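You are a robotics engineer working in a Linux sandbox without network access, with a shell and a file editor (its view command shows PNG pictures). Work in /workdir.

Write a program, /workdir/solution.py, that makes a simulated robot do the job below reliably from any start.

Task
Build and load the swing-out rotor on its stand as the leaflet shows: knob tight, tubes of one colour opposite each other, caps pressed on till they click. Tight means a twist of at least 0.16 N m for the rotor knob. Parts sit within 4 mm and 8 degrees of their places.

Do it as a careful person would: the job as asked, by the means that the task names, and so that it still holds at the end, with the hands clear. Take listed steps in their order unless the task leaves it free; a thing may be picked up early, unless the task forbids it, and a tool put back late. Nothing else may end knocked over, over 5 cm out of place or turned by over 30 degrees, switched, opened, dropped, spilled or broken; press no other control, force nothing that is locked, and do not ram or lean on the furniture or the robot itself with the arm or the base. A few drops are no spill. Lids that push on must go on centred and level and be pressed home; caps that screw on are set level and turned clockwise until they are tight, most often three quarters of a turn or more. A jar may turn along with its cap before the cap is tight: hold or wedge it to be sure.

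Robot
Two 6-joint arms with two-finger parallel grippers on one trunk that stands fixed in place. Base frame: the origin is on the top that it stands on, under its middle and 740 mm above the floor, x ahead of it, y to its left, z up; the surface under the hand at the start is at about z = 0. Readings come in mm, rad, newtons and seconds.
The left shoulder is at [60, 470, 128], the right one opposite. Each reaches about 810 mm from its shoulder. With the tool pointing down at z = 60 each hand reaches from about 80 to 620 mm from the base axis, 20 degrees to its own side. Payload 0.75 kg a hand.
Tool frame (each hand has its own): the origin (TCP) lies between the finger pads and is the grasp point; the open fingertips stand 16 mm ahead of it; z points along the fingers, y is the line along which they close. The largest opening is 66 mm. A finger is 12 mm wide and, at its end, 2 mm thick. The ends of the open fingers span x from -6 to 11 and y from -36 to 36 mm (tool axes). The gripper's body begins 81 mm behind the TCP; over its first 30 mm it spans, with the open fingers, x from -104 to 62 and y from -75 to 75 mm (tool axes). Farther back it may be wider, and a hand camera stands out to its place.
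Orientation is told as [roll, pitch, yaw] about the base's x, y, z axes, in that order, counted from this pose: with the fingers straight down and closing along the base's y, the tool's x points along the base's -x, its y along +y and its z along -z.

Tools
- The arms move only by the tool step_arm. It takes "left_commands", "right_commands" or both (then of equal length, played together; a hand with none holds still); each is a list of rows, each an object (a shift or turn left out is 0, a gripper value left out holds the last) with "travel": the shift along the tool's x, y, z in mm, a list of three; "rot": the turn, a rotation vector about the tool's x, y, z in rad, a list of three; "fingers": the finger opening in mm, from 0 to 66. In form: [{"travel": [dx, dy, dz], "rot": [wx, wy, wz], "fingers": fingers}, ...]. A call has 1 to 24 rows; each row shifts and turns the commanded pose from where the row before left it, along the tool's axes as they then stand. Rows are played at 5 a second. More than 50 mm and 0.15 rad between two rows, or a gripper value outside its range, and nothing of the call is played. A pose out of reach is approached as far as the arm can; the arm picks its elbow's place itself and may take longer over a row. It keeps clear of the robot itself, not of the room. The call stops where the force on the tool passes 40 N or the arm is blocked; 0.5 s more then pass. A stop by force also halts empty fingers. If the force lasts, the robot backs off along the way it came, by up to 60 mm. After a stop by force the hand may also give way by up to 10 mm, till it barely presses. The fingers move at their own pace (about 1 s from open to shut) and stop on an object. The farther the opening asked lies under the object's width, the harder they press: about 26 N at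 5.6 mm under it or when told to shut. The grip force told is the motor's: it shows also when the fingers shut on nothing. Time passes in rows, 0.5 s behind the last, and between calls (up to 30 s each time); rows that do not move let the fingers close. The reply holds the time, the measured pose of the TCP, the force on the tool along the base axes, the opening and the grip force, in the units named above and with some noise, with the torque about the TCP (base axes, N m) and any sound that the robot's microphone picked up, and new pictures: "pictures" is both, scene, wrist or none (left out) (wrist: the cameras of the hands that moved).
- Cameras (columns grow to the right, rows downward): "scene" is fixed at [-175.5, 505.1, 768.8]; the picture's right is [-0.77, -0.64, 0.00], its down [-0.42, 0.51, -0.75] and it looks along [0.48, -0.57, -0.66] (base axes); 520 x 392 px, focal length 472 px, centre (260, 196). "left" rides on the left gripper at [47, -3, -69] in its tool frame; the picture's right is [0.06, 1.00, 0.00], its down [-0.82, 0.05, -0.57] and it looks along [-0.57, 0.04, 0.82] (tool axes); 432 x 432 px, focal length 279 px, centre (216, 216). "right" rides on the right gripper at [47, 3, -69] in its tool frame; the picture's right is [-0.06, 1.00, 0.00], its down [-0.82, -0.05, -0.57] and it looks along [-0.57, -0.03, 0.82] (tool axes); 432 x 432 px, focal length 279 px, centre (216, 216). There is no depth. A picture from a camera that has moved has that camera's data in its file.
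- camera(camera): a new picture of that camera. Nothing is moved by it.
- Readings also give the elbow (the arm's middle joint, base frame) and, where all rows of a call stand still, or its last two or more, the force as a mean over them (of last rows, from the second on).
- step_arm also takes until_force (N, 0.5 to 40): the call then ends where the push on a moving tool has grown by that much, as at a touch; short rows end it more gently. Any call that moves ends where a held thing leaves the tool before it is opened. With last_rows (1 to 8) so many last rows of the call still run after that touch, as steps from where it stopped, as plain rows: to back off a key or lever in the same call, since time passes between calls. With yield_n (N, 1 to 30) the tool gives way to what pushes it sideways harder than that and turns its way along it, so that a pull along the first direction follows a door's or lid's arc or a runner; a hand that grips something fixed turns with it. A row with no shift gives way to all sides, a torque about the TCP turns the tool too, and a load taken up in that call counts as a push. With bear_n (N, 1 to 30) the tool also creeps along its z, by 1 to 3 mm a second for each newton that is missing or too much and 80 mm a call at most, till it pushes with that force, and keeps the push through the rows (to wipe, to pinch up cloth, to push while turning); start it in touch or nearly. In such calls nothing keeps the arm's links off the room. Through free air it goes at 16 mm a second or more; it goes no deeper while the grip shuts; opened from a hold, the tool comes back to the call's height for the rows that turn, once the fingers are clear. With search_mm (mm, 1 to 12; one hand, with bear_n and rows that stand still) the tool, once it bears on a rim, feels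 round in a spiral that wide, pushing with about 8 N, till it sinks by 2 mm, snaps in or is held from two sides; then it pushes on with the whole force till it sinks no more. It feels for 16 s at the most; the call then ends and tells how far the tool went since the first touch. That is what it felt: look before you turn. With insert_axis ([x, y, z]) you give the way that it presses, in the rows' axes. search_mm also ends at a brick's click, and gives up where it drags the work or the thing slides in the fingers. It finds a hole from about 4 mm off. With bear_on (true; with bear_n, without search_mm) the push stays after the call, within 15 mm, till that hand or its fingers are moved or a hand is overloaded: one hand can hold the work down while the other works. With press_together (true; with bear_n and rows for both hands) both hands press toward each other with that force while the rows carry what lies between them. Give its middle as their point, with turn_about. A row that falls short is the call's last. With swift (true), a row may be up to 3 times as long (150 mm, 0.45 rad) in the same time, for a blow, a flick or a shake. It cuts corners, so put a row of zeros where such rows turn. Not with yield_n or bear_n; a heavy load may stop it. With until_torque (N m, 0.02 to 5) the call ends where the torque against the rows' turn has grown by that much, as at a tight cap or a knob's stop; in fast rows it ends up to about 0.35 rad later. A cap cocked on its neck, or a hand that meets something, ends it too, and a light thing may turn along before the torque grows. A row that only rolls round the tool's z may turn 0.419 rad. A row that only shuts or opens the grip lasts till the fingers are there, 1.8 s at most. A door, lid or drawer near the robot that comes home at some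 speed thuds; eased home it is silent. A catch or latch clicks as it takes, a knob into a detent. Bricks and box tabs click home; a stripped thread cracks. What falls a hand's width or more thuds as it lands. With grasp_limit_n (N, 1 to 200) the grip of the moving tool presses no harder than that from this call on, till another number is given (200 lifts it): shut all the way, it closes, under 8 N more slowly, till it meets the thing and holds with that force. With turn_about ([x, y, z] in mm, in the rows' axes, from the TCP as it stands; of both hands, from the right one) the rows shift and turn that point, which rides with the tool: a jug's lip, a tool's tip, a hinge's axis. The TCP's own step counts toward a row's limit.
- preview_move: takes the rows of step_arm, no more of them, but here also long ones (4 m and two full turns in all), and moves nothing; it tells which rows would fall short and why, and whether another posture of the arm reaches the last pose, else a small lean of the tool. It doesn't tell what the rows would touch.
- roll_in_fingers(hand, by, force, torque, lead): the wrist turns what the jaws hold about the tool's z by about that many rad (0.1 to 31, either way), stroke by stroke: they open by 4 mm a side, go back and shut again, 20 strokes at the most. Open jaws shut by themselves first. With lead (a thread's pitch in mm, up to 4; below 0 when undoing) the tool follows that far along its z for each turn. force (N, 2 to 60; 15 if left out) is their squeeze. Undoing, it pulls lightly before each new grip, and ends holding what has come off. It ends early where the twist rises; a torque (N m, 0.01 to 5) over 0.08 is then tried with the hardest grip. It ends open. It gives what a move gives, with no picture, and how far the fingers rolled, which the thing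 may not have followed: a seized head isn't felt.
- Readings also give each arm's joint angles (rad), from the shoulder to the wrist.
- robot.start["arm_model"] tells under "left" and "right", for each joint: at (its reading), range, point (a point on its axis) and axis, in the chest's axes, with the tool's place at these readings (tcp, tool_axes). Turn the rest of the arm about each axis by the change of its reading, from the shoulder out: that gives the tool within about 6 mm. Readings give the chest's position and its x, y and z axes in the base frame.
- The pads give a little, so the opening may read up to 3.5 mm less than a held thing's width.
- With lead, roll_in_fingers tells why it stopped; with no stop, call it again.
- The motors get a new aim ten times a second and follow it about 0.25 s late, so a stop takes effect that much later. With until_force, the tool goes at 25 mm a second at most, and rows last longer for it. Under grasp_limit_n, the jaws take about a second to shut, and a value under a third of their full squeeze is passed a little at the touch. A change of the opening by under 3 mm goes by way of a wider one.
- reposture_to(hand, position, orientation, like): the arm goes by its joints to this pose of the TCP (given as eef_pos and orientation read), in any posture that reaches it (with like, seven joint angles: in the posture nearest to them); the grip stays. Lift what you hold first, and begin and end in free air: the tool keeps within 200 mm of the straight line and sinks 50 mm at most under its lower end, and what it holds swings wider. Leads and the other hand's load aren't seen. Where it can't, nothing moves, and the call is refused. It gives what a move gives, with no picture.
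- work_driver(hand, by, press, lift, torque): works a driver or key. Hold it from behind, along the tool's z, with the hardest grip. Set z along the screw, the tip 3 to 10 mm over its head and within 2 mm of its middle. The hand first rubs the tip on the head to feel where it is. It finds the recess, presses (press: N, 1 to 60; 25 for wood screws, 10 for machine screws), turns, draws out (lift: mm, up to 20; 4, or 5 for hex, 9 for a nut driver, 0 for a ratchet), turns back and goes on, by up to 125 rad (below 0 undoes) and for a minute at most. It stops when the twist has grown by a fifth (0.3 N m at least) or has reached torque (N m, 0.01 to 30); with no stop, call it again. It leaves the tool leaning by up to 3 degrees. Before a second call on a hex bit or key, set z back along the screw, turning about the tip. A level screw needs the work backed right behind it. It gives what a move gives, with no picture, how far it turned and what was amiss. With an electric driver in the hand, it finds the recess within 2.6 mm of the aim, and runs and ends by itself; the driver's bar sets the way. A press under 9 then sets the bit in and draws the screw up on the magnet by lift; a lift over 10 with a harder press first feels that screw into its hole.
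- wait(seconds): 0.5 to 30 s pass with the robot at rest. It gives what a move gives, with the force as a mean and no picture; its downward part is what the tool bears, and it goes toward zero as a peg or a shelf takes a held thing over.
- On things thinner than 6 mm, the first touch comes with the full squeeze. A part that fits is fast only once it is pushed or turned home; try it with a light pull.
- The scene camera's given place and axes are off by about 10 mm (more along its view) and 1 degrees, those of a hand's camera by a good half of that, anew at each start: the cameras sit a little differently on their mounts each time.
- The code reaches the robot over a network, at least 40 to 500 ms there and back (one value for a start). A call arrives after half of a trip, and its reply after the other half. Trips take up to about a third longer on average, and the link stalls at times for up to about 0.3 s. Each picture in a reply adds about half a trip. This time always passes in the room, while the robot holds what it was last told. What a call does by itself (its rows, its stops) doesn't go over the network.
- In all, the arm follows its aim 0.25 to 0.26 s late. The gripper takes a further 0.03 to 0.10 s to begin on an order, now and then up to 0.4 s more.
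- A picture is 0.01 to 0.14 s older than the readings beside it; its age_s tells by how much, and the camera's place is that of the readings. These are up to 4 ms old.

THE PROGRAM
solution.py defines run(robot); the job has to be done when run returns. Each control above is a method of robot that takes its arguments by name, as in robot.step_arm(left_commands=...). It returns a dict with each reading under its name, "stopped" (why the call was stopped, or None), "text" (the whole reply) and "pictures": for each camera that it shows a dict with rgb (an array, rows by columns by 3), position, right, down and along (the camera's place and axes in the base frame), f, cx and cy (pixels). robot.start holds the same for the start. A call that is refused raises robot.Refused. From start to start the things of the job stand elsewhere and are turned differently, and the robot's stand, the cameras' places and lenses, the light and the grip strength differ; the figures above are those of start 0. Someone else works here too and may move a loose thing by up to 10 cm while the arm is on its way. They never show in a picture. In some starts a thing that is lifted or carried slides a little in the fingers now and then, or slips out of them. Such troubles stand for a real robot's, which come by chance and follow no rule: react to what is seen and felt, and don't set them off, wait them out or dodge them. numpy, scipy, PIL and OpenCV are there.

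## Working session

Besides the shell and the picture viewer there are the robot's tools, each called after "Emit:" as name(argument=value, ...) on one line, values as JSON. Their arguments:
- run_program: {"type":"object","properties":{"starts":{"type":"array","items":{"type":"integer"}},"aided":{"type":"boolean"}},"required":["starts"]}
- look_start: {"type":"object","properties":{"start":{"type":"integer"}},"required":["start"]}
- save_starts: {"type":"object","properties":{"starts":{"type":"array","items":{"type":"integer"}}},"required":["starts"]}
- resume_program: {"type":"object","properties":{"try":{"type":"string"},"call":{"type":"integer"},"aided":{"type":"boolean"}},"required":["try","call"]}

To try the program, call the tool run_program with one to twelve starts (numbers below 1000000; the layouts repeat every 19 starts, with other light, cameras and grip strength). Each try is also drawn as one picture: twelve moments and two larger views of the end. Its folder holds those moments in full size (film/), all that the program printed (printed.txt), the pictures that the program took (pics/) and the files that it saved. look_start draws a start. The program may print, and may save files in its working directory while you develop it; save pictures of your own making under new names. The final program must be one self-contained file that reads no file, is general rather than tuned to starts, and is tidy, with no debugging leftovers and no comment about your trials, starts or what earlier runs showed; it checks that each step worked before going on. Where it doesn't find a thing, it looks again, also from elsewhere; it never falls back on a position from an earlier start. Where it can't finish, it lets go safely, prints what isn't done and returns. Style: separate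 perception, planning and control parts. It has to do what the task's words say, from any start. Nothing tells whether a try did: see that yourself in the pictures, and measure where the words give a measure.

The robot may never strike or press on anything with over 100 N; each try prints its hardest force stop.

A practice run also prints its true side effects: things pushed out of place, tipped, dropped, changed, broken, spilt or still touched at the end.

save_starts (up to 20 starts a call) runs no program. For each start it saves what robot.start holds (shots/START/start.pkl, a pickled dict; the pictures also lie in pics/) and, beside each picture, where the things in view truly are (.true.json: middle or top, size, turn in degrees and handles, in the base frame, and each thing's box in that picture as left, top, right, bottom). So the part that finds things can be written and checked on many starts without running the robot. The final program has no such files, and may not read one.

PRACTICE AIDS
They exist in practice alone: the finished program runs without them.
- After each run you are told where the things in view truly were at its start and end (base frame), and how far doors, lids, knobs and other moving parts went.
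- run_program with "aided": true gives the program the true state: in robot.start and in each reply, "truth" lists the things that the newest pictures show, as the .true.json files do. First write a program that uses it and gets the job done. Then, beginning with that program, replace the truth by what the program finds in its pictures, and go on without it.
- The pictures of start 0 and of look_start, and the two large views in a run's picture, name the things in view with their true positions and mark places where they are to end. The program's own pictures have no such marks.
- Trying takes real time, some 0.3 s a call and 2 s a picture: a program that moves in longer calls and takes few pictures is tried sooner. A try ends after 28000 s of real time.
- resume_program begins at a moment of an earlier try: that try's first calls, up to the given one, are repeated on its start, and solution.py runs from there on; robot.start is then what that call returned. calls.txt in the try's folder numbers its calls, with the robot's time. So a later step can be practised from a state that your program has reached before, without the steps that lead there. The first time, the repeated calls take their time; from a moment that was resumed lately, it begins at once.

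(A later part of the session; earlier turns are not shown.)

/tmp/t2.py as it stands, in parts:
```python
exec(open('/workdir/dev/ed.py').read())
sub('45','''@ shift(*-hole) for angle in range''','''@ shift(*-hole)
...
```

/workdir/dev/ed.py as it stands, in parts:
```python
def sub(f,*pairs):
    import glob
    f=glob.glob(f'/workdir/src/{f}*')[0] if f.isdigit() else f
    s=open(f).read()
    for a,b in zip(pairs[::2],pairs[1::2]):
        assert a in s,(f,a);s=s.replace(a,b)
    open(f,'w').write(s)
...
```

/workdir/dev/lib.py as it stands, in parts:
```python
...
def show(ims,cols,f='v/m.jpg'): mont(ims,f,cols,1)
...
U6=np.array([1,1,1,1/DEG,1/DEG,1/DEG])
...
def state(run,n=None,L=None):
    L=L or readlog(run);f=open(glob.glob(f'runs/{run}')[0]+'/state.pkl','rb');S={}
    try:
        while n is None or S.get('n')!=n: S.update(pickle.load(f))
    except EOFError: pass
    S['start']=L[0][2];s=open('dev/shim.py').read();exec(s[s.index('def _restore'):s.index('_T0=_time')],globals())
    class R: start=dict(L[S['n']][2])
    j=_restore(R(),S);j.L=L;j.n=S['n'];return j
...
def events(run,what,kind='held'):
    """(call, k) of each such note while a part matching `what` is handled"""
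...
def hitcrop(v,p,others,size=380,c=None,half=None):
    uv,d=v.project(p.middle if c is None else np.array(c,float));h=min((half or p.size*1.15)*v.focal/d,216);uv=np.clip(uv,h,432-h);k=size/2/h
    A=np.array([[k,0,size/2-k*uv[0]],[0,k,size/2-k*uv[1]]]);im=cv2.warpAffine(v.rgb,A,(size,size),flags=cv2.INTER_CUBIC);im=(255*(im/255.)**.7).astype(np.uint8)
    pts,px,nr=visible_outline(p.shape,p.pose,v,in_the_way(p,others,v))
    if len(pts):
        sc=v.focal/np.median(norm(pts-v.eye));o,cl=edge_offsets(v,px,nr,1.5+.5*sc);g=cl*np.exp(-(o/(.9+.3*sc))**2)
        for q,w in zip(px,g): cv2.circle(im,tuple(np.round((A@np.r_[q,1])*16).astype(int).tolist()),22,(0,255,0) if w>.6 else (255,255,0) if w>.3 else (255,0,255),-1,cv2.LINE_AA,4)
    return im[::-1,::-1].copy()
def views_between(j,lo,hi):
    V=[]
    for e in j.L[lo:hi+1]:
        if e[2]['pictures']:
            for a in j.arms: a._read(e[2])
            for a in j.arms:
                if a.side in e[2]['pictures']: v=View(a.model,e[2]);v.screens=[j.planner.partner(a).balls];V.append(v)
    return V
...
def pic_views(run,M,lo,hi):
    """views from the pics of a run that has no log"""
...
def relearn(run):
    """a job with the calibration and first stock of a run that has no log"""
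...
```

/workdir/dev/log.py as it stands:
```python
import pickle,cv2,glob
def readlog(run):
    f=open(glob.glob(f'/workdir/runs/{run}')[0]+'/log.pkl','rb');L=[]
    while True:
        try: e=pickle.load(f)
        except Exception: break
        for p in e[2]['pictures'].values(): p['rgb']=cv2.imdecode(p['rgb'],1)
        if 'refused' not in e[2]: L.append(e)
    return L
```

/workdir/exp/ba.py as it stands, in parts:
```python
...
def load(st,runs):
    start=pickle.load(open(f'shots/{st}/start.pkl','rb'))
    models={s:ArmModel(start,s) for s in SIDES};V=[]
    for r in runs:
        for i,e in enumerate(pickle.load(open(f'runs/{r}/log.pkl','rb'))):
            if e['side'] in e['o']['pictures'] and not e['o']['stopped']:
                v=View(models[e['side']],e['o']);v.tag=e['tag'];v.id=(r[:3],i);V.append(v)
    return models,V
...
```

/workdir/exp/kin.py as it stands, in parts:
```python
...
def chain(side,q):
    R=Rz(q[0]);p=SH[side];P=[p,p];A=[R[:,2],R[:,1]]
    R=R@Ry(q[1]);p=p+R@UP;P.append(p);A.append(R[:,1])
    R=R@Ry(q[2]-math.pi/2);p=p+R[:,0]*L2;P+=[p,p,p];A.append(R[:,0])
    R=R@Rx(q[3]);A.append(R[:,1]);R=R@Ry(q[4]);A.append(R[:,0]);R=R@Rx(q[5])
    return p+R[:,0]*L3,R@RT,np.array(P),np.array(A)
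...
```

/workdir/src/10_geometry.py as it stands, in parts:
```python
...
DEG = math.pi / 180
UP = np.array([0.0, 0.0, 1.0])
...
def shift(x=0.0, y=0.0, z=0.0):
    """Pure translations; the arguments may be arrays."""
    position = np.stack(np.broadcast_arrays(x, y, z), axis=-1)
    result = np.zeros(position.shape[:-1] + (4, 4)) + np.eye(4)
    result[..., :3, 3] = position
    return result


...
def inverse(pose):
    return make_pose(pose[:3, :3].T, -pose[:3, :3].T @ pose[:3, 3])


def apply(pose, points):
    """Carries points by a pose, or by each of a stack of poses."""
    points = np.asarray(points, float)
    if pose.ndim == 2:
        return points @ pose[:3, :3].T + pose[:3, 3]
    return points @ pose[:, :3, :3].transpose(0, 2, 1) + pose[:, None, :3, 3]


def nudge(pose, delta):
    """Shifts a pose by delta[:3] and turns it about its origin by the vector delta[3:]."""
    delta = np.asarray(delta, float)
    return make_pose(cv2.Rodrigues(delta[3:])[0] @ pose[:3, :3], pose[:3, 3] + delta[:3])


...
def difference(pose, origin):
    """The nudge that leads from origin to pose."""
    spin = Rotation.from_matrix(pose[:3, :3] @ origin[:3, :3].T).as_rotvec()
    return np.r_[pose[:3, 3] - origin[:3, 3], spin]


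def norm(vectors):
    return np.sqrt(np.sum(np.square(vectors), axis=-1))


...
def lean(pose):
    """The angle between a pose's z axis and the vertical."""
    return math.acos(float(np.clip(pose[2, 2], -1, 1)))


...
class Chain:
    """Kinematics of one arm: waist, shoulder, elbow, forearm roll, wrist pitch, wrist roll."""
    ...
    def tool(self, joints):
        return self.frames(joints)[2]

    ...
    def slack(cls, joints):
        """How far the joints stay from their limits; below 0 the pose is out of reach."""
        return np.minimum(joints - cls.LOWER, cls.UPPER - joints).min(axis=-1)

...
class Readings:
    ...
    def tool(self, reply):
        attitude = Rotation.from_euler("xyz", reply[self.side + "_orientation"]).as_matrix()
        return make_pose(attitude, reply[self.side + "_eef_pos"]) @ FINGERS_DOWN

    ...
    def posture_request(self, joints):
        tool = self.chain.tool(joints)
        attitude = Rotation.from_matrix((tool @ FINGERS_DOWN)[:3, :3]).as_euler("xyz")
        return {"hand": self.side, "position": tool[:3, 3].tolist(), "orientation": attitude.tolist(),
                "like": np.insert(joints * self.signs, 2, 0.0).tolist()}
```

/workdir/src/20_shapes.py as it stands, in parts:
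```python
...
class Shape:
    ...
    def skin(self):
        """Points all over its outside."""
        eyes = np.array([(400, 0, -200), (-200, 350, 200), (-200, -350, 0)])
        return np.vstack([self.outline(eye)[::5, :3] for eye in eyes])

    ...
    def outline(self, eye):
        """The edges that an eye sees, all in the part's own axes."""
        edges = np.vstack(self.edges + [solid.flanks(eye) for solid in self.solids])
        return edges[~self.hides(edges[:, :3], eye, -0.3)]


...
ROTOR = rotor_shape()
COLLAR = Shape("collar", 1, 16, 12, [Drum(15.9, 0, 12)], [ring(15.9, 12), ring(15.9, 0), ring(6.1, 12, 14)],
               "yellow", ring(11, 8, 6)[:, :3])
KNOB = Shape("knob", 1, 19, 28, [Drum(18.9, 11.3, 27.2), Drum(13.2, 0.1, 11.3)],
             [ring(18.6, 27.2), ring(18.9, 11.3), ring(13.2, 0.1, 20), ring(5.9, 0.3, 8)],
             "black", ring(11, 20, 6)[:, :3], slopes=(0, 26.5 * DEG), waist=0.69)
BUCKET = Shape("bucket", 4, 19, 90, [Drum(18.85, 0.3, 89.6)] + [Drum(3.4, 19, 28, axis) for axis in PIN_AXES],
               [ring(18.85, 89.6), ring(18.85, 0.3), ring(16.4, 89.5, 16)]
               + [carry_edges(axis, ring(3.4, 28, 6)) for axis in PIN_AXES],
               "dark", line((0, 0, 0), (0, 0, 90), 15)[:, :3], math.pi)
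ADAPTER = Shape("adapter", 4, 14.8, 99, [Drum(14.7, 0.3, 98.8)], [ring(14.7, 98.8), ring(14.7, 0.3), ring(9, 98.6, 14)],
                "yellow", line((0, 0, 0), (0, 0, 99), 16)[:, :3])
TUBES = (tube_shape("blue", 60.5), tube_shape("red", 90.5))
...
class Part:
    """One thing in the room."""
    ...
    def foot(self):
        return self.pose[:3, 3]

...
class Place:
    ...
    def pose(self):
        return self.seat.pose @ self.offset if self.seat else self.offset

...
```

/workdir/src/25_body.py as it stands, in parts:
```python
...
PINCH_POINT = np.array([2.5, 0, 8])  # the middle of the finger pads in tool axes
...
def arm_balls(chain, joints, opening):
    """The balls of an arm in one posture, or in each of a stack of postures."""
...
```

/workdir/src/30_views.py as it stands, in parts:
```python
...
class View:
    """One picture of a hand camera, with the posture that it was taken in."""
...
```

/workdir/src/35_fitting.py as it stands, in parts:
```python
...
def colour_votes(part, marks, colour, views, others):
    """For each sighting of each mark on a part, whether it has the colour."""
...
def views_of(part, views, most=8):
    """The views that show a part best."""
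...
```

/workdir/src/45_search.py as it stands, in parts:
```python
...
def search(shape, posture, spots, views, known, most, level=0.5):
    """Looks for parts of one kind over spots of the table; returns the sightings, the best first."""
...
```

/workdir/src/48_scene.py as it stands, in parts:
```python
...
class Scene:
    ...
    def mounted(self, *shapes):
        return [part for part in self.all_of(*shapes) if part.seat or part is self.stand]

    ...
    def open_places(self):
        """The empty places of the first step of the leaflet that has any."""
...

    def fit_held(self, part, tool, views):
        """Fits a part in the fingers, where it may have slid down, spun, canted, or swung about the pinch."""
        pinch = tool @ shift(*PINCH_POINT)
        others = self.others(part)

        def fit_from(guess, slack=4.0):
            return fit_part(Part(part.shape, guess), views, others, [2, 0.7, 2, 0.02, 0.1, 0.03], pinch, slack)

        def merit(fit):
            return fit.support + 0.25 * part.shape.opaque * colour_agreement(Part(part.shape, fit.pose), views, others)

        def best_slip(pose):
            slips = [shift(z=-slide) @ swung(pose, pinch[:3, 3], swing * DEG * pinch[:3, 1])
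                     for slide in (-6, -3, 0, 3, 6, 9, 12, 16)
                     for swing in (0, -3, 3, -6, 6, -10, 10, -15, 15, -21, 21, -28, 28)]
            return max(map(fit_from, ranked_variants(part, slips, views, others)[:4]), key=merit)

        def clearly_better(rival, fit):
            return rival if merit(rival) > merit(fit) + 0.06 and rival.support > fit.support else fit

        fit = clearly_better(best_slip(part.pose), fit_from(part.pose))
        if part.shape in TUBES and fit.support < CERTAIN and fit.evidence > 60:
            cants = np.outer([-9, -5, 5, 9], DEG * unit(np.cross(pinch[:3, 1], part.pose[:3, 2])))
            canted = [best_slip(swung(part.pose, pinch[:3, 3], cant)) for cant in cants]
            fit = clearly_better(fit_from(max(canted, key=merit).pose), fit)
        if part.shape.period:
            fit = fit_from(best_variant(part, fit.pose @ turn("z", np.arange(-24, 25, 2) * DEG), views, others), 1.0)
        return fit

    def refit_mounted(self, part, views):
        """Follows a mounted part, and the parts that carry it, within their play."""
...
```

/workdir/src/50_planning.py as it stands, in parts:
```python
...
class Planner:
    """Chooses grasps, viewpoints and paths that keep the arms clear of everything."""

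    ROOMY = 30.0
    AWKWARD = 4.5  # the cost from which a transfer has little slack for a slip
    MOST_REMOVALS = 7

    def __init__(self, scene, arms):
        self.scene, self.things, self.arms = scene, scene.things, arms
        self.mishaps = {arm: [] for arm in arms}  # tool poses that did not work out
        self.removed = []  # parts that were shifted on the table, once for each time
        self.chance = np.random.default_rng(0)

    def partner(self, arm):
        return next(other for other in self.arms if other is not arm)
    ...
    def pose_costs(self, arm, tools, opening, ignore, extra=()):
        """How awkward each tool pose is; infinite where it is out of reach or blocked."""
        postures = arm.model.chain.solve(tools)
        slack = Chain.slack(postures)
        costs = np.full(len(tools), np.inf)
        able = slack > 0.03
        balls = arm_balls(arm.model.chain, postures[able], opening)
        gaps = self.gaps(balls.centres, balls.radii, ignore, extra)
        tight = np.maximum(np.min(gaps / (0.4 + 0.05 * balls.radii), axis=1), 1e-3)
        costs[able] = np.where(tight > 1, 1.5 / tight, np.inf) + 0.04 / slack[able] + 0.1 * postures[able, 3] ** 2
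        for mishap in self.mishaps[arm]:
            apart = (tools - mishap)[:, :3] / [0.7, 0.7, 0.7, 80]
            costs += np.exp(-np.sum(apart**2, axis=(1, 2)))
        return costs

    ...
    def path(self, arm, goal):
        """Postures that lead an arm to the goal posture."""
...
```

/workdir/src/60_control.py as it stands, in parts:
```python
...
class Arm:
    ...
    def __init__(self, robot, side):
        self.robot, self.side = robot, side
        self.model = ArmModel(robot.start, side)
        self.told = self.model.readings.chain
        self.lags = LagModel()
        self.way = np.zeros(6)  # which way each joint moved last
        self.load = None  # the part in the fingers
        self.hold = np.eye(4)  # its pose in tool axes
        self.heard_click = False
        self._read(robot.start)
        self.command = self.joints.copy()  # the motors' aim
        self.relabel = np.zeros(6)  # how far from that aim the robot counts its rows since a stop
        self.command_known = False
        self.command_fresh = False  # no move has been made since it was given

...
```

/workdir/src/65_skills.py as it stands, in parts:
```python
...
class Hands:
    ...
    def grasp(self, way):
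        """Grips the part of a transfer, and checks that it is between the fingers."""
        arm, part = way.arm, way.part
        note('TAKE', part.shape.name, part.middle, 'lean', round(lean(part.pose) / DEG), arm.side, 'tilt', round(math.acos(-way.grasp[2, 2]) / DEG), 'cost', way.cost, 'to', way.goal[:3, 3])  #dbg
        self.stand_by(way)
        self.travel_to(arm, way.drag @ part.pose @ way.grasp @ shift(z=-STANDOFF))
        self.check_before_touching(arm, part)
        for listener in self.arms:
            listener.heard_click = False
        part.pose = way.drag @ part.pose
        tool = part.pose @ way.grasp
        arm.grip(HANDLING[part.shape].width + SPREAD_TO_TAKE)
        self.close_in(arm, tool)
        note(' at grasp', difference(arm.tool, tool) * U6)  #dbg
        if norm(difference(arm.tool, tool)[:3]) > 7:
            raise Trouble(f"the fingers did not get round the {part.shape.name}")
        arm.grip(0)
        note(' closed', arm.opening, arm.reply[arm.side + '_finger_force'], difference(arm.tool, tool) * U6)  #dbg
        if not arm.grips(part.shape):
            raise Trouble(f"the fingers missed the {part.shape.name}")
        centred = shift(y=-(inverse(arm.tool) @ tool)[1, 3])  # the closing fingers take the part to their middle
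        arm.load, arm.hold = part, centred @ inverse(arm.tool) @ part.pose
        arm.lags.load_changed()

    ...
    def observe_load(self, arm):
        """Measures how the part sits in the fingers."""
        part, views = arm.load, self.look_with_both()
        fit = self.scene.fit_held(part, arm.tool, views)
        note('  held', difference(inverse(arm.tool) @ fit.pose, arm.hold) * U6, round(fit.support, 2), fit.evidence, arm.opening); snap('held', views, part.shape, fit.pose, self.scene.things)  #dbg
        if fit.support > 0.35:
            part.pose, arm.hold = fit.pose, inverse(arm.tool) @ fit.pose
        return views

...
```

```bash
cd /workdir; cat > /tmp/t.py <<'E'
exec(open('/workdir/dev/lib.py').read())
run='028_start121';j,M=relearn(run);S=j.scene
note=lambda *a:None
V=pic_views(run,M,873,945)
S.things[:]=[t for t in S.things if t.shape not in S.KINDS]
for sh in (ROTOR,COLLAR,KNOB,BUCKET,ADAPTER):
    for pl in S.open_places(): S.things.append(Part(sh,pl.pose,pl.seat))
note=print
for p in S.mounted(ADAPTER): S.refit_mounted(p,views_of(p,V))
note=lambda *a:None
ad=min(S.mounted(ADAPTER),key=lambda p:p.foot[1]);print(ad.foot)
arm=j.arms[1];ims=[];hold=None
for n in (725,732,737,741,750,763,846):
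    W=pic_views(run,M,n,n+1);tool=arm.model.chain.tool(W[1].joints)
    W[0].screens=[arm_balls(arm.model.chain,W[1].joints,20)]
    c=W[1];import json
    cj=json.load(open(f'runs/{run}/pics/{n+1}_right.json'));cj['rgb']=c.rgb;r=arm.model.readings.posture_request(c.joints)
    W[1]=View(arm.model,{'pictures':{'right':cj},'right_joint angles':r['like'],'right_eef_pos':r['position'],'right_orientation':r['orientation'],'right_gripper_width':20.})
    if hold is None: hold=inverse(tool)@shift(*apply(tool,PINCH_POINT)-114*UP)
    p=Part(TUBES[1],tool@hold);f=S.fit_held(p,tool,W)
    print(n,'tool',tool[:3,3],'before',p.foot,'after',f.pose[:3,3],'lean',lean(f.pose)/DEG,f.support,f.evidence)
    p.pose=f.pose;hold=inverse(tool)@f.pose
    if n in(725,732,741,846): ims+=[hitcrop(v,p,S.things,360) for v in W]
show(ims,4)
E
OMP_NUM_THREADS=1 python3 /tmp/t.py
```

```text
  seat rotor [-0.28  0.05 -0.22 -0.    0.    1.69] 0.8518369047907941 1147
  seat bucket [ 0.4  -0.71 -0.06  0.    0.    0.15] 0.748024416187262 484
  seat adapter [-0.79 -0.16  0.02  0.    0.    0.  ] 0.8948498335560373 366
  seat rotor [-0.04  0.06  0.04 -0.    0.   -0.01] 0.8483438284179939 1275
  seat bucket [-1.06 -0.25  0.08 -0.   -0.   -0.08] 0.759350308965857 468
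  seat adapter [-0.58  0.25  0.14  0.   -0.   -0.  ] 0.9015915295418279 364
  seat rotor [-0.18  0.05  0.12 -0.    0.   -0.02] 0.8659384261949346 1085
  seat bucket [-0.15  0.59  0.11 -0.   -0.    0.9 ] 0.8374579908389267 536
  seat adapter [ 0.37 -0.59 -0.01 -0.   -0.   -0.  ] 0.9290924656392195 333
  seat rotor [ 0.19 -0.08 -0.1  -0.    0.   -0.01] 0.8702014075594822 1230
  seat bucket [-1.22 -0.76  0.17 -0.   -0.    0.28] 0.7943830761547163 575
  seat adapter [-0.51 -1.02 -0.14 -0.   -0.   -0.  ] 0.9181587296604298 368
[ 338.14 -162.83   23.96]
725 tool [ 346.31 -158.52  265.48] before [ 345.62 -159.3   143.17] after [ 343.51 -159.83  145.79] lean 2.661530816567974 0.7538367291796212 115
732 tool [ 344.66 -159.79  149.26] before [ 342.25 -161.32   29.57] after [ 343.81 -159.68   29.13] lean 1.861448470612219 0.8084559252961327 25
737 tool [ 343.77 -158.66  253.87] before [ 331.28 -173.13  135.27] after [ 339.76 -162.75  133.57] lean 3.8379002196798795 0.6298544144314054 115
741 tool [ 343.66 -160.84  253.9 ] before [ 338.3  -165.48  133.67] after [ 336.93 -166.47  133.92] lean 5.287425014095643 0.79558178769079 117
750 tool [ 342.17 -160.37  253.67] before [ 336.04 -167.23  133.72] after [ 337.38 -165.63  133.35] lean 4.536935737562129 0.8173974221307614 118
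763 tool [ 341.89 -159.25  253.1 ] before [ 336.73 -165.79  132.86] after [ 336.02 -167.16  133.53] lean 5.918510473741671 0.761010250420621 115
846 tool [ 341.59 -158.97  250.75] before [ 335.94 -165.25  131.07] after [ 335.03 -167.71  131.32] lean 6.517570317318809 0.8281519813705546 114
```

View /workdir/v/m.jpg

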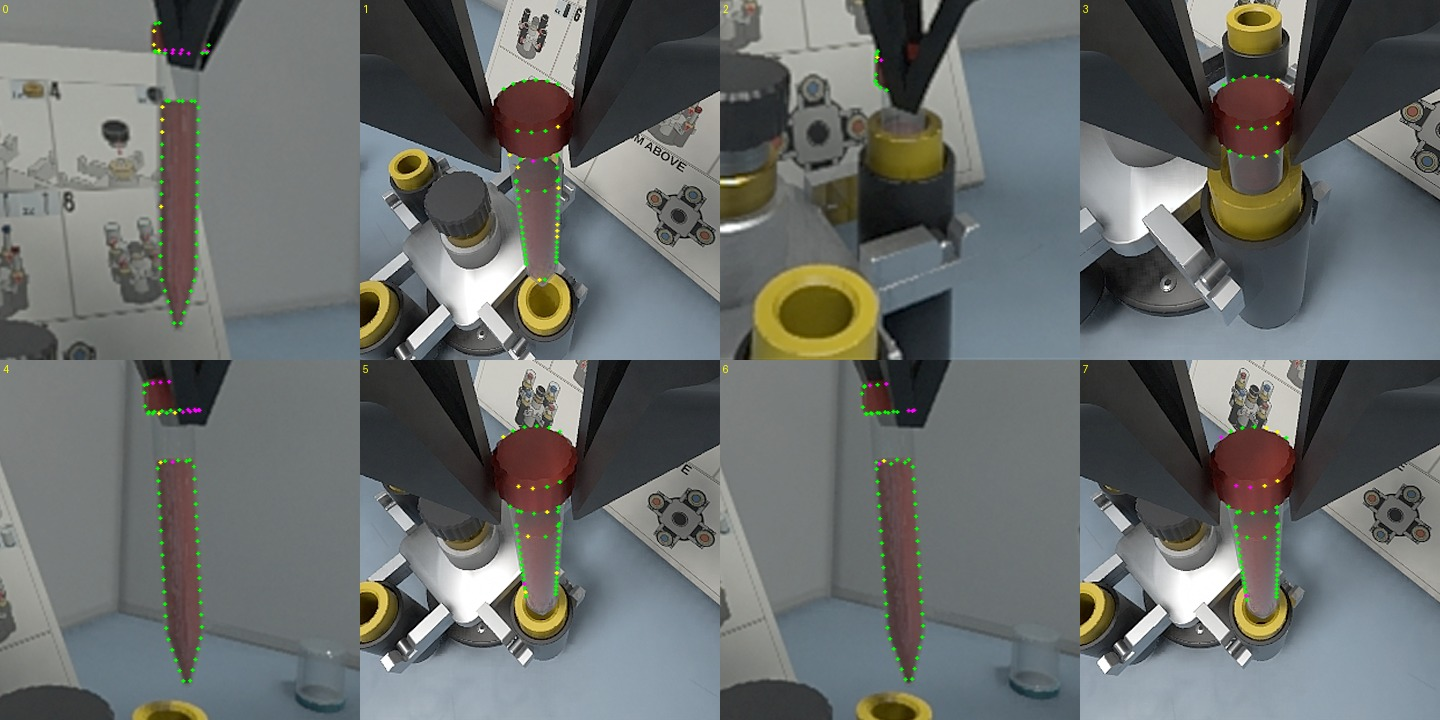

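```bash
cd /workdir; cat > /tmp/b.py <<'E'
import glob,re,collections,numpy as np
N=collections.Counter();EV=collections.defaultdict(list)
for d in sorted(glob.glob('runs/0[23]*')):
    L=[m.groups() for l in open(d+'/printed.txt') for m in [re.match(r'\[(\d+) \d+s\] +(.*)',l)] if m]
    for i,(n,t) in enumerate(L):
        if t.startswith('TAKE'): name=re.search(r'TAKE (.*?) \(',t).group(1).split()[-1]
        if t.startswith('held') and L[i-1][1].startswith('moved') and int(L[i-1][0])==int(n)-2:
            v=np.array(re.search(r'\((.*)\)',t).group(1).split(),float);N[name]+=1;EV[name].append([float(x) for x in t.split(')')[1].split()[:2]])
            if np.linalg.norm(v[3:5])>6 or abs(v[2])>5: print(d[5:],n,name,t,'|',[x[1][:12] for x in L[i+1:i+3]])
print(N);print({k:np.percentile(v,[0,10,50],axis=0).round(2).tolist() for k,v in EV.items()})
E
python3 /tmp/b.py; python3 - <<'E'
s=open('/tmp/t.py').read()
s=s.replace("    p=Part(TUBES[1],tool@hold);","    if n>732: hold=inverse(tool)@shift(*ad.foot+[0,0,119.5])\n    p=Part(TUBES[1],tool@hold);").replace('note=print','').replace('(725,732,741,846)','(737,741,750,846)')
open('/tmp/t2.py','w').write(s)
E
OMP_NUM_THREADS=1 python3 /tmp/t2.py; grep -n "def ranked_variants" -A22 src/45_search.py; grep -n "CERTAIN =\|CERTAIN,.*=" src/*.py
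```

```text
020_start67 1170 tube held (15.8 -0.5 -10.5 0.1 9.5 -0.1) 0.71 31 20.20 | ['seat rotor (', 'seat bucket ']
020_start68 582 knob held (-4.8 0.4 8.3 -0.1 -13.6 -0.0) 0.54 65 35.70 | ['stroke 0.11 ', 'seat rotor (']
022_start85 555 tube held (18.3 0.1 -5.5 -0.2 9.3 0.1) 0.70 33 19.90 | ['seat rotor (', 'seat bucket ']
022_start89 748 cap held (-6.8 0.5 -2.0 -0.4 -8.7 -0.3) 0.80 78 39.80 | ['press 12 (-2', 'skew -0.07']
022_start92 587 tube held (6.4 -0.1 -5.3 0.0 3.7 -0.1) 0.77 34 19.70 | ['seat rotor (', 'seat bucket ']
023_start104 631 bucket held (0.0 0.1 -0.2 -6.8 -0.1 -7.9) 0.79 114 37.10 | ['seat rotor (', 'SETTLE bucke']
023_start98 1204 tube held (16.7 -0.0 -2.1 0.0 8.7 -0.0) 0.81 28 17.90 | ['seat rotor (', 'seat bucket ']
027_start114 697 tube held (9.0 -0.2 -8.0 0.2 5.8 -0.1) 0.58 37 19.50 | ['moved 29.20 ', 'seat rotor (']
027_start120 832 tube held (16.1 0.1 -5.4 -0.1 7.9 0.1) 0.77 33 20.10 | ['seat rotor (', 'seat bucket ']
030_start137 628 cap held (5.3 0.8 -0.2 -1.2 9.5 0.4) 0.85 100 41.60 | ['press 12 (-0', 'press 17 (-1']
Counter({'bucket': 198, 'adapter': 197, 'tube': 193, 'cap': 178, 'rotor': 53, 'collar': 52, 'knob': 51})
{'rotor': [[0.67, 220.0], [0.76, 244.4], [0.81, 280.0]], 'collar': [[0.63, 34.0], [0.77, 39.2], [0.84, 46.5]], 'knob': [[0.54, 41.0], [0.74, 51.0], [0.79, 57.0]], 'bucket': [[0.65, 68.0], [0.72, 86.0], [0.77, 113.0]], 'adapter': [[0.54, 29.0], [0.74, 39.0], [0.81, 51.0]], 'tube': [[0.4, 15.0], [0.68, 31.0], [0.75, 38.0]], 'cap': [[0.62, 52.0], [0.74, 80.7], [0.8, 104.0]]}
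[ 338.14 -162.83   23.96]
725 tool [ 346.31 -158.52  265.48] before [ 345.62 -159.3   143.17] after [ 343.51 -159.83  145.79] lean 2.661530816567974 0.7538367291796212 115
732 tool [ 344.66 -159.79  149.26] before [ 342.25 -161.32   29.57] after [ 343.81 -159.68   29.13] lean 1.861448470612219 0.8084559252961327 25
737 tool [ 343.77 -158.66  253.87] before [ 338.14 -162.83  143.46] after [ 342.26 -158.53  146.5 ] lean 3.54209323754664 0.5030937596781204 101
741 tool [ 343.66 -160.84  253.9 ] before [ 338.14 -162.83  143.46] after [ 335.9  -168.64  147.48] lean 3.0781800592261686 0.541022202090594 94
750 tool [ 342.17 -160.37  253.67] before [ 338.14 -162.83  143.46] after [ 339.9  -163.1   144.13] lean 0.7141789354328063 0.570351116940749 95
763 tool [ 341.89 -159.25  253.1 ] before [ 338.14 -162.83  143.46] after [ 338.73 -163.53  144.19] lean 0.8017180286348751 0.5777861917051752 95
846 tool [ 341.59 -158.97  250.75] before [ 338.14 -162.83  143.46] after [ 338.44 -163.43  144.19] lean 0.19143464273084837 0.612407508749089 89
105:def ranked_variants(part, variants, views, others):
106-    """Several poses of a part, those first whose outline the views bear out best."""
107-    screens = [in_the_way(part, others, view) for view in views]
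108-
109-    def merit(pose):
110-        matches = [match_outline(part.shape, pose, view, own, 0) for view, own in zip(views, screens)]
111-        return sum(match.hits - 0.4 * len(match.points) for match in matches)
112-
113-    return sorted(variants, key=merit, reverse=True)
114-
115-
116-def best_variant(part, variants, views, others):
117-    return ranked_variants(part, variants, views, others)[0]
118-
119-
120-def fit_resting(part, views, others, slack=6.0, level=0.5):
121-    """Fits a part that is not held; level is the doubt about the table's height."""
122-    lying = part.posture == "lying"
123-    wobble = 0.04 if part.shape in TUBES else 0.02 if lying else 0
124-    spread = [10, 10, level, wobble, wobble, 0.2 if lying or part.shape.period else 0]
125-    if part.perched:
126-        spread = [4, 4, 3, 0.07, 0.07, 0.1]
127-    return fit_part(part, views, others, spread, shift(*part.middle), slack)
src/45_search.py:9:FAINT, CONVINCING, CERTAIN = 0.35, 0.53, 0.62
```

```bash
cd /workdir; cat dev/heldbench.py; cat dev/shim.py; cat dev/ed.py
```

```text
exec(open('/workdir/dev/lib.py').read())
def one(run):
    L=readlog(run);out=[]
    for n,k in events(run,sys.argv[1]):
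        j=state(run,n-1,L);a=[a for a in j.arms if a.load][0];p=a.load;V=views_at(j,n-1,n);f=j.scene.fit_held(p,a.tool,V);h=HANDLING[p.shape].pinches[0]
        d=difference(inverse(a.tool)@f.pose@shift(z=h),a.hold@shift(z=h))*U6
        out.append(f"{'|' if k==0 else ''}{f.support*100:.0f}"+(f"[{n} {d.round().astype(int)}]" if norm(d[:3])>3 or norm(d[3:])>3.5 else ''))
    print(run,' '.join(out),flush=True)
from multiprocessing import Pool
Pool(2,maxtasksperchild=1).map(one,[os.path.basename(d) for p in sys.argv[2:] for d in sorted(glob.glob('runs/'+p))],1)


# ---- development shim ----
import pickle as _pk, time as _time, traceback as _tb, zlib as _z
class _Rec:
    def __init__(s,r):
        s._r=r;s.start=r.start;s.Refused=r.Refused;s.f=open('log.pkl','wb');s.n=0;s._dump('start',{},r.start)
    def _dump(s,name,kw,o):
        o=dict(o);P={}
        for k,p in (o.get('pictures') or {}).items():
            p=dict(p);p['rgb']=cv2.imencode('.webp',np.ascontiguousarray(p['rgb']),[cv2.IMWRITE_WEBP_QUALITY,101])[1];P[k]=p
        o['pictures']=P;_pk.dump((name,kw,o),s.f);s.f.flush()
    def __getattr__(s,name):
        def call(**kw):
            _checkpoint(s.n)
            try: o=getattr(s._r,name)(**kw)
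            except s.Refused as e:
                print('  !! refused',name,e);raise
            s.n+=1;s._dump(name,kw,o);s.last=o
            ex=[l[:260] for l in o['text'].split('\n') if not l.startswith(('left_','right_','clock','chest','left joints','right joints','hardest','stops so'))]
            if ex: print('  !!',s.n,name,ex)
            return o
        return call
def note(*a):
    print(f'[{_REC.n} {_time.time()-_T0:.0f}s]',*[' '.join(f'{y:.1f}' for y in x.ravel()).join('()') if isinstance(x,np.ndarray) else f'{x:.2f}' if isinstance(x,float) else str(x).replace('np.float64','') for x in a])
U6=np.array([1,1,1,1/DEG,1/DEG,1/DEG])
def snap(tag,views,shape,pose,others,size=256):
    if not views: return
    p=Part(shape,pose);R=[];others=[o for o in others if o.shape is not shape or norm(o.middle-p.middle)>15]
    for v in views:
        uv,d=v.project(p.middle);h=min(max(p.size*1.2,45)*v.focal/max(d,20),216);uv=np.clip(uv,h,432-h);k=size/2/h
        A=np.array([[k,0,size/2-k*uv[0]],[0,k,size/2-k*uv[1]]])
        im=cv2.warpAffine(v.rgb,A,(size,size),flags=cv2.INTER_CUBIC);im=(255*(im/255.)**.7).astype(np.uint8)
        for q in visible_outline(shape,pose,v,in_the_way(p,others,v))[1]: cv2.circle(im,tuple(np.round((A@np.r_[q,1])*16).astype(int).tolist()),12,(255,0,255),-1,cv2.LINE_AA,4)
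        im=im[::-1,::-1,::-1].copy();cv2.putText(im,f'{_REC.n} {tag}',(2,size-4),0,.45,(0,255,255),1,cv2.LINE_AA);R.append(im)
    cv2.imwrite(f's{_REC.n:04}_{tag}_{shape.name[:3]}.jpg',np.vstack(R))
_JOB=None;_CK=open('state.pkl','wb');_floor=[None]
_init=Job.__init__
def _init2(s,r):
    global _JOB
    _init(s,r);_JOB=s
Job.__init__=_init2
def _checkpoint(n):
    j=_JOB
    if j is None or j.scene.stand is None: return
    ix=lambda p:j.scene.things.index(p) if p in j.scene.things else None
    S=dict(n=n,things=[(p.shape.name,p.pose,ix(p.seat),{k:v for k,v in vars(p).items() if k not in('shape','pose','seat')}) for p in j.scene.things],
      arms=[dict(errors=a.model.errors,told=a.model.told_mount,colour=a.model.table_colour,terms=a.lags.terms,doubt=a.lags.doubt,load=ix(a.load),v={k:getattr(a,k) for k in('way','hold','command','command_known','relabel')}) for a in j.arms])
    if _floor[0] is not j.scene.floor: _floor[0]=j.scene.floor;S['floor']=j.scene.floor.astype(np.int16)
    _pk.dump(S,_CK);_CK.flush()
def _restore(robot,S):
    robot.n=S['n']
    robot.start.setdefault('arm_model',S['start']['arm_model'])
    st=robot.start;robot.start=S['start'];j=Job(robot);robot.start=st
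    SH={s.name:s for s in list(globals().values())+list(TUBES) if isinstance(s,Shape)}
    SH["neighbour's patch"]=Shape('np',1,3000,80,[Block((-1000,440,0),(1000,1000,80))],[],'grey',[],opaque=False)
    j.scene.things[:]=[Part(SH[t[0]],t[1]) for t in S['things']]
    for p,t in zip(j.scene.things,S['things']): p.seat=None if t[2] is None else j.scene.things[t[2]];vars(p).update(t[3])
    j.scene.stand=j.scene.all_of(STAND)[0];j.scene.floor=S['floor']*1.
    for a,d in zip(j.arms,S['arms']):
        a.model.set_errors(d['errors']);a.model.table_colour=d['colour'];a.lags.terms=d['terms'];a.lags.doubt=d['doubt'];a.load=None if d['load'] is None else j.scene.things[d['load']];vars(a).update(d['v']);a._read(st)
    return j
_T0=_time.time()
Job.MOST_TROUBLES=6
np.set_printoptions(suppress=True,linewidth=200)
_run=run
def run(robot):
    global _REC
    _REC=_Rec(robot)
    try: _run(_REC)
    except BaseException as e: print('CRASH',' < '.join(f'{f.name}:{f.lineno}' for f in _tb.extract_tb(e.__traceback__)[::-1]),repr(e))
    print('real',round(_time.time()-_T0),'cpu',round(_time.process_time()),'MB',__import__('resource').getrusage(0).ru_maxrss//1024)
    print(' '*2600)
def sub(f,*pairs):
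    import glob
    f=glob.glob(f'/workdir/src/{f}*')[0] if f.isdigit() else f
    s=open(f).read()
    for a,b in zip(pairs[::2],pairs[1::2]):
        assert a in s,(f,a);s=s.replace(a,b)
    open(f,'w').write(s)
def between(f,a,b,new):
    import glob
    f=glob.glob(f'/workdir/src/{f}*')[0] if f.isdigit() else f
    s=open(f).read();i=s.index(a);j=s.index(b,i+1) if b else len(s)
    open(f,'w').write(s[:i]+new+s[j:])
```

```bash
cd /workdir; cat > /tmp/e.py <<'E'
exec(open('/workdir/dev/ed.py').read())
sub('48','def fit_held(self, part, tool, views):','def fit_held(self, part, tool, first_hold, views):',
'''            return rival if merit(rival) > merit(fit) + 0.06 and rival.support > fit.support else fit

        fit = clearly_better(best_slip(part.pose), fit_from(part.pose))
''','''            lead = max(0.06, 7 / (1 + rival.evidence))
            return rival if merit(rival) > merit(fit) + lead and rival.support > fit.support else fit

        fit = clearly_better(best_slip(part.pose), fit_from(part.pose))
        if norm(part.foot - (tool @ first_hold)[:3, 3]) > 5:
            fit = clearly_better(best_slip(tool @ first_hold), fit)
''')
sub('60','''        self.hold = np.eye(4)  # its pose in tool axes
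''','''        self.hold = np.eye(4)  # its pose in tool axes
        self.first_hold = np.eye(4)  # the same when it was gripped
''')
sub('65','''        arm.load, arm.hold = part, centred @ inverse(arm.tool) @ part.pose
''','''        arm.load = part
        arm.hold = arm.first_hold = centred @ inverse(arm.tool) @ part.pose
''','self.scene.fit_held(part, arm.tool, views)','self.scene.fit_held(part, arm.tool, arm.first_hold, views)')
sub('20','''        return np.vstack([self.outline(eye)[::5, :3] for eye in eyes])''','''        return np.vstack([np.zeros(3)] + [self.outline(eye)[::5, :3] for eye in eyes])''')
sub('50','''        slack = Chain.slack(postures)
        costs = np.full''','''        slack = np.minimum(Chain.slack(postures), postures[:, 2] - self.LEAST_BEND)
        costs = np.full''','''    MOST_REMOVALS = 7
''','''    LEAST_BEND = 0.4  # of the elbow, so that a few millimetres of reach are left to spare
    MOST_REMOVALS = 7
''')
sub('/workdir/dev/shim.py',"('way','hold',","('way','hold','first_hold',")
for f in('/tmp/t.py','/tmp/t2.py'): sub(f,'S.fit_held(p,tool,W)','S.fit_held(p,tool,h0,W)','if hold is None: hold=','if hold is None: h0=hold=')
E
python3 /tmp/e.py; OMP_NUM_THREADS=1 python3 /tmp/t2.py
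cat > dev/heldbench.py <<'E'
exec(open('/workdir/dev/lib.py').read())
def one(run):
    L=readlog(run);out=[];P={int(m.group(1)):m.group(2) for l in open(f'runs/{run}/printed.txt') for m in [re.match(r'\[(\d+) \d+s\] +held (.*)',l)] if m}
    for n,k in events(run,sys.argv[1]):
        old=np.array(re.search(r'\((.*)\)',P[n]).group(1).split(),float);so=float(P[n].split(')')[1].split()[0])
        if k==0: n0=n;odd=False
        odd|=norm(old[:3])>4 or norm(old[3:])>4 or so<.62
        if not odd: continue
        j=state(run,n0-1,L);h0=[a for a in j.arms if a.load][0].hold
        j=state(run,n-1,L);a=[a for a in j.arms if a.load][0];p=a.load;V=views_between(j,n-1,n);f=j.scene.fit_held(p,a.tool,h0,V)
        d=difference(inverse(a.tool)@f.pose,a.hold)*U6
        out.append('.' if norm((d-old)[:3])<2 and norm((d-old)[3:])<2 else f"\n  {n} k{k} {p.shape.name} old {old.round().astype(int)} {so} new {d.round().astype(int)} {f.support:.2f} {f.evidence} ")
    print(run,''.join(out),flush=True)
from multiprocessing import Pool
Pool(2,maxtasksperchild=1).map(one,[os.path.basename(d) for p in sys.argv[2:] for d in sorted(glob.glob('runs/'+p)) if os.path.exists(d+'/log.pkl')],1)
E
OMP_NUM_THREADS=1 timeout 570 python3 dev/heldbench.py . '030*' '027*' '022*' 2>&1 | tail -80
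```

```text
[ 338.14 -162.83   23.96]
725 tool [ 346.31 -158.52  265.48] before [ 345.62 -159.3   143.17] after [ 343.51 -159.83  145.79] lean 2.661530816567974 0.7538367291796212 115
732 tool [ 344.66 -159.79  149.26] before [ 342.25 -161.32   29.57] after [ 343.81 -159.68   29.13] lean 1.861448470612219 0.8084559252961327 25
737 tool [ 343.77 -158.66  253.87] before [ 338.14 -162.83  143.46] after [ 342.26 -158.53  146.5 ] lean 3.54209323754664 0.5030937596781204 101
741 tool [ 343.66 -160.84  253.9 ] before [ 338.14 -162.83  143.46] after [ 340.03 -164.55  142.92] lean 1.1124948697973127 0.4805548414912391 99
750 tool [ 342.17 -160.37  253.67] before [ 338.14 -162.83  143.46] after [ 339.9  -163.1   144.13] lean 0.7141789354328063 0.570351116940749 95
763 tool [ 341.89 -159.25  253.1 ] before [ 338.14 -162.83  143.46] after [ 338.73 -163.53  144.19] lean 0.8017180286348751 0.5777861917051752 95
846 tool [ 341.59 -158.97  250.75] before [ 338.14 -162.83  143.46] after [ 338.44 -163.43  144.19] lean 0.19143464273084837 0.612407508749089 89
030_start125 .
  163 k1 collar old [-2  0  2  0 -2  0] 0.65 new [-3  0  3  0 -4  0] 0.70 65 .
  487 k1 blue tube old [-11   0   1   0  -5   0] 0.62 new [ 6  0 -2  0  3  0] 0.46 36 ...
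  536 k1 red tube old [10  0  1  0  5  0] 0.58 new [ 3  0 -2  0  2  0] 0.36 53 
030_start127 .
030_start131 .
030_start121 .......
030_start133 ..
030_start132 .....
030_start134 ...
030_start135 ...
030_start137 
  134 k0 bucket old [ 0  1  0  4  0 -3] 0.74 new [ 0  1  0  1  0 -1] 0.75 120 ..
027_start113 ...
030_start136 ....
  524 k1 bucket old [  0   1   0   0   0 -13] 0.83 new [ 0  1  0 -1  0  7] 0.82 105 ......
  1007 k0 red tube old [-7  0  2  0 -4  0] 0.76 new [-5  0  2  0 -2  0] 0.70 53 .
027_start114 ..
  697 k1 red tube old [ 9  0 -8  0  6  0] 0.58 new [1 0 1 0 0 0] 0.43 26 
027_start116 
027_start115 ..
  537 k1 bucket old [ 0 -1  0  1  0  5] 0.74 new [ 0 -1  0  1  0  1] 0.75 116 ...
027_start117 
  762 k1 blue tube old [-4  0  0  0 -2  0] 0.73 new [0 0 0 0 0 0] 0.62 31 ...
027_start118 ...
027_start119 ....
027_start120 ......
  832 k1 blue tube old [16  0 -5  0  8  0] 0.77 new [ 7  0 -2  0  3  0] 0.68 32 ..
022_start83 ..
022_start84 
022_start85 .
  372 k1 bucket old [ 0  0  0  0  0 -5] 0.79 new [0 0 0 0 0 3] 0.77 113 
  555 k1 blue tube old [18  0 -6  0  9  0] 0.7 new [0 0 0 0 0 0] 0.60 32 
022_start86 
  488 k1 blue tube old [ 5  0 -4  0  2  0] 0.64 new [ 6  0 -6  0  4  0] 0.63 33 ..
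022_start87 .....
022_start88 .....
022_start90 .
022_start89 
  91 k0 bucket old [0 0 2 0 0 7] 0.81 new [0 0 2 0 0 4] 0.83 161 ...
022_start91 .
022_start92 .......
```

```bash
cd /workdir; python3 - <<'E'
s=open('/tmp/t2.py').read()
s=s.replace("    p.pose=f.pose;","    for q in (p.pose,tool@h0):\n        g=S.fit_held(Part(p.shape,q),tool,inverse(tool)@q,W);print('   ',q[:3,3],g.pose[:3,3],g.support,g.evidence,colour_votes(Part(p.shape,g.pose),p.shape.colour_points,'red',W,S.things))\n    p.pose=f.pose;")
open('/tmp/t3.py','w').write(s)
E
OMP_NUM_THREADS=1 python3 /tmp/t3.py | sed 's/np.True_/1/g;s/np.False_/0/g'; sed -n 30,56p src/25_body.py
```

```text
[ 338.14 -162.83   23.96]
725 tool [ 346.31 -158.52  265.48] before [ 345.62 -159.3   143.17] after [ 343.51 -159.83  145.79] lean 2.661530816567974 0.7538367291796212 115
    [ 345.62 -159.3   143.17] [ 343.51 -159.83  145.79] 0.7538367291796212 115 [1, 1, 1, 1]
    [ 345.62 -159.3   143.17] [ 343.51 -159.83  145.79] 0.7538367291796212 115 [1, 1, 1, 1]
732 tool [ 344.66 -159.79  149.26] before [ 342.25 -161.32   29.57] after [ 343.81 -159.68   29.13] lean 1.861448470612219 0.8084559252961327 25
    [ 342.25 -161.32   29.57] [ 343.81 -159.68   29.13] 0.8084559252961327 25 [1, 1, 1, 1]
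    [ 344.38 -160.79   26.95] [ 346.11 -158.7    26.13] 0.4136515211017016 29 [1, 1, 1, 1]
737 tool [ 343.77 -158.66  253.87] before [ 338.14 -162.83  143.46] after [ 342.26 -158.53  146.5 ] lean 3.54209323754664 0.5030937596781204 101
    [ 338.14 -162.83  143.46] [ 342.26 -158.53  146.5 ] 0.5030937596781204 101 [1, 1, 1, 1]
    [ 331.64 -174.5   133.19] [ 351.63 -153.98  132.96] 0.55044003435541 110 [1, 1, 1, 1]
741 tool [ 343.66 -160.84  253.9 ] before [ 338.14 -162.83  143.46] after [ 340.03 -164.55  142.92] lean 1.1124948697973127 0.4805548414912391 99
    [ 338.14 -162.83  143.46] [ 340.03 -164.55  142.92] 0.4805548414912391 99 [1, 1, 1, 1]
    [ 330.06 -177.15  133.44] [ 337.65 -165.92  133.49] 0.5665505853279227 113 [0, 1, 1, 1, 1]
750 tool [ 342.17 -160.37  253.67] before [ 338.14 -162.83  143.46] after [ 339.9  -163.1   144.13] lean 0.7141789354328063 0.570351116940749 95
    [ 338.14 -162.83  143.46] [ 339.9  -163.1   144.13] 0.570351116940749 95 [1, 1, 1, 1]
    [ 329.18 -177.93  133.32] [ 330.26 -174.9   134.64] 0.5008584164567067 113 [1, 1, 1, 1]
763 tool [ 341.89 -159.25  253.1 ] before [ 338.14 -162.83  143.46] after [ 338.73 -163.53  144.19] lean 0.8017180286348751 0.5777861917051752 95
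    [ 338.14 -162.83  143.46] [ 338.73 -163.53  144.19] 0.5777861917051752 95 [1, 1, 1, 1]
    [ 328.42 -178.02  132.98] [ 334.98 -165.14  133.62] 0.7384688631404882 116 [1, 0, 1, 1, 1, 1, 1]
846 tool [ 341.59 -158.97  250.75] before [ 338.14 -162.83  143.46] after [ 338.44 -163.43  144.19] lean 0.19143464273084837 0.612407508749089 89
    [ 338.14 -162.83  143.46] [ 338.44 -163.43  144.19] 0.612407508749089 89 [1, 1, 1, 1]
    [ 328.12 -175.94  130.36] [ 338.83 -173.33  132.12] 0.6727242185891202 111 [1, 0, 0, 1, 1, 1, 1]

@dataclass
class Balls:
    """A body made of balls."""

    centres: np.ndarray
    radii: np.ndarray

    def hides(self, points, eye):
        along = points - eye
        share = np.clip((self.centres - eye) @ along.T / np.sum(along**2, axis=1), 0, 1)
        return np.any(norm(eye + share[..., None] * along - self.centres[:, None]) < self.radii[:, None], axis=0)

    def distance(self, points):
        return np.min(cdist(points, self.centres) - self.radii, axis=1)


def arm_balls(chain, joints, opening):
    """The balls of an arm in one posture, or in each of a stack of postures."""
    upper, fore, tool = chain.frames(joints)
    finger = FINGER_BALLS + [0, opening / 2, 0, 0]
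    links = [(tool, finger), (tool, finger * [1, -1, 1, 1]), (tool, HAND_BALLS),
             (fore, FOREARM_BALLS), (upper, UPPER_ARM_BALLS)]
    return Balls(np.concatenate([apply(frame, balls[:, :3]) for frame, balls in links], axis=-2),
                 np.concatenate([balls[:, 3] for _, balls in links]))
```

```bash
cd /workdir; cat > dev/heldconv.py <<'E'
exec(open('/workdir/dev/lib.py').read())
if os.environ.get('X'): exec(open(os.environ['X']).read())
def one(run):
    L=readlog(run);out=[];rng=np.random.default_rng(1)
    for n,k in events(run,sys.argv[1]):
        if k: continue
        j=state(run,n,L);a=[a for a in j.arms if a.load][0];p=a.load;V=views_between(j,n-1,n);true=a.tool@a.hold;pinch=a.tool@shift(*PINCH_POINT)
        for r in range(int(os.environ.get('R',3))):
            d=rng.uniform(-1,1,6)*[4,.7,4,2*DEG,10*DEG,2*DEG]
            p.pose=shift(z=rng.uniform(-3,8))@pinch@nudge(np.eye(4),d)@inverse(pinch)@true;t=time.time()
            f=j.scene.fit_held(p,a.tool,inverse(a.tool)@p.pose,V)
            out.append((p.shape.name,norm((f.pose-true)[:3,3]),f.support,time.time()-t))
    return out
from multiprocessing import Pool
O=sum(Pool(2,maxtasksperchild=1).map(one,[os.path.basename(d) for p in sys.argv[2:] for d in sorted(glob.glob('runs/'+p)) if os.path.exists(d+'/log.pkl')],1),[])
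for s in sorted({o[0] for o in O}):
    A=np.array([o[1:] for o in O if o[0]==s]);print(s,len(A),'bad',(A[:,0]>2).sum(),'time',A[:,2].mean().round(2),'sup ok',np.percentile(A[A[:,0]<2,1],[5,50]).round(2),[(round(e),round(u,2)) for e,u,_ in A[A[:,0]>2].tolist()][:12])
E
OMP_NUM_THREADS=1 timeout 570 python3 dev/heldconv.py . '030_start12*' '030_start13[1-5]'
```

```text
adapter 108 bad 23 time 0.67 sup ok [0.65 0.8 ] [(7, 0.52), (4, 0.6), (3, 0.6), (3, 0.57), (7, 0.57), (7, 0.51), (4, 0.66), (8, 0.52), (2, 0.58), (14, 0.46), (6, 0.71), (12, 0.75)]
blue tube 48 bad 18 time 1.05 sup ok [0.68 0.74] [(8, 0.73), (7, 0.72), (27, 0.64), (6, 0.65), (5, 0.67), (4, 0.68), (2, 0.58), (5, 0.57), (3, 0.61), (69, 0.58), (2, 0.64), (7, 0.68)]
bucket 123 bad 15 time 0.97 sup ok [0.65 0.77] [(4, 0.62), (4, 0.7), (3, 0.67), (3, 0.71), (5, 0.61), (3, 0.72), (4, 0.64), (5, 0.55), (4, 0.62), (4, 0.69), (2, 0.65), (2, 0.54)]
cap 99 bad 12 time 0.59 sup ok [0.6  0.76] [(2, 0.63), (3, 0.62), (2, 0.62), (4, 0.68), (2, 0.61), (3, 0.64), (3, 0.58), (2, 0.58), (2, 0.71), (4, 0.59), (2, 0.51), (2, 0.59)]
collar 30 bad 10 time 0.68 sup ok [0.71 0.83] [(4, 0.58), (3, 0.59), (10, 0.41), (9, 0.58), (7, 0.48), (2, 0.87), (2, 0.58), (4, 0.56), (2, 0.57), (4, 0.68)]
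knob 48 bad 5 time 0.57 sup ok [0.62 0.73] [(2, 0.64), (4, 0.41), (2, 0.66), (5, 0.56), (4, 0.63)]
red tube 57 bad 14 time 1.13 sup ok [0.67 0.78] [(2, 0.74), (9, 0.58), (13, 0.49), (10, 0.48), (11, 0.57), (2, 0.72), (3, 0.69), (3, 0.81), (3, 0.81), (4, 0.77), (6, 0.67), (2, 0.63)]
rotor 24 bad 3 time 1.61 sup ok [0.59 0.79] [(3, 0.59), (2, 0.67), (3, 0.68)]
```

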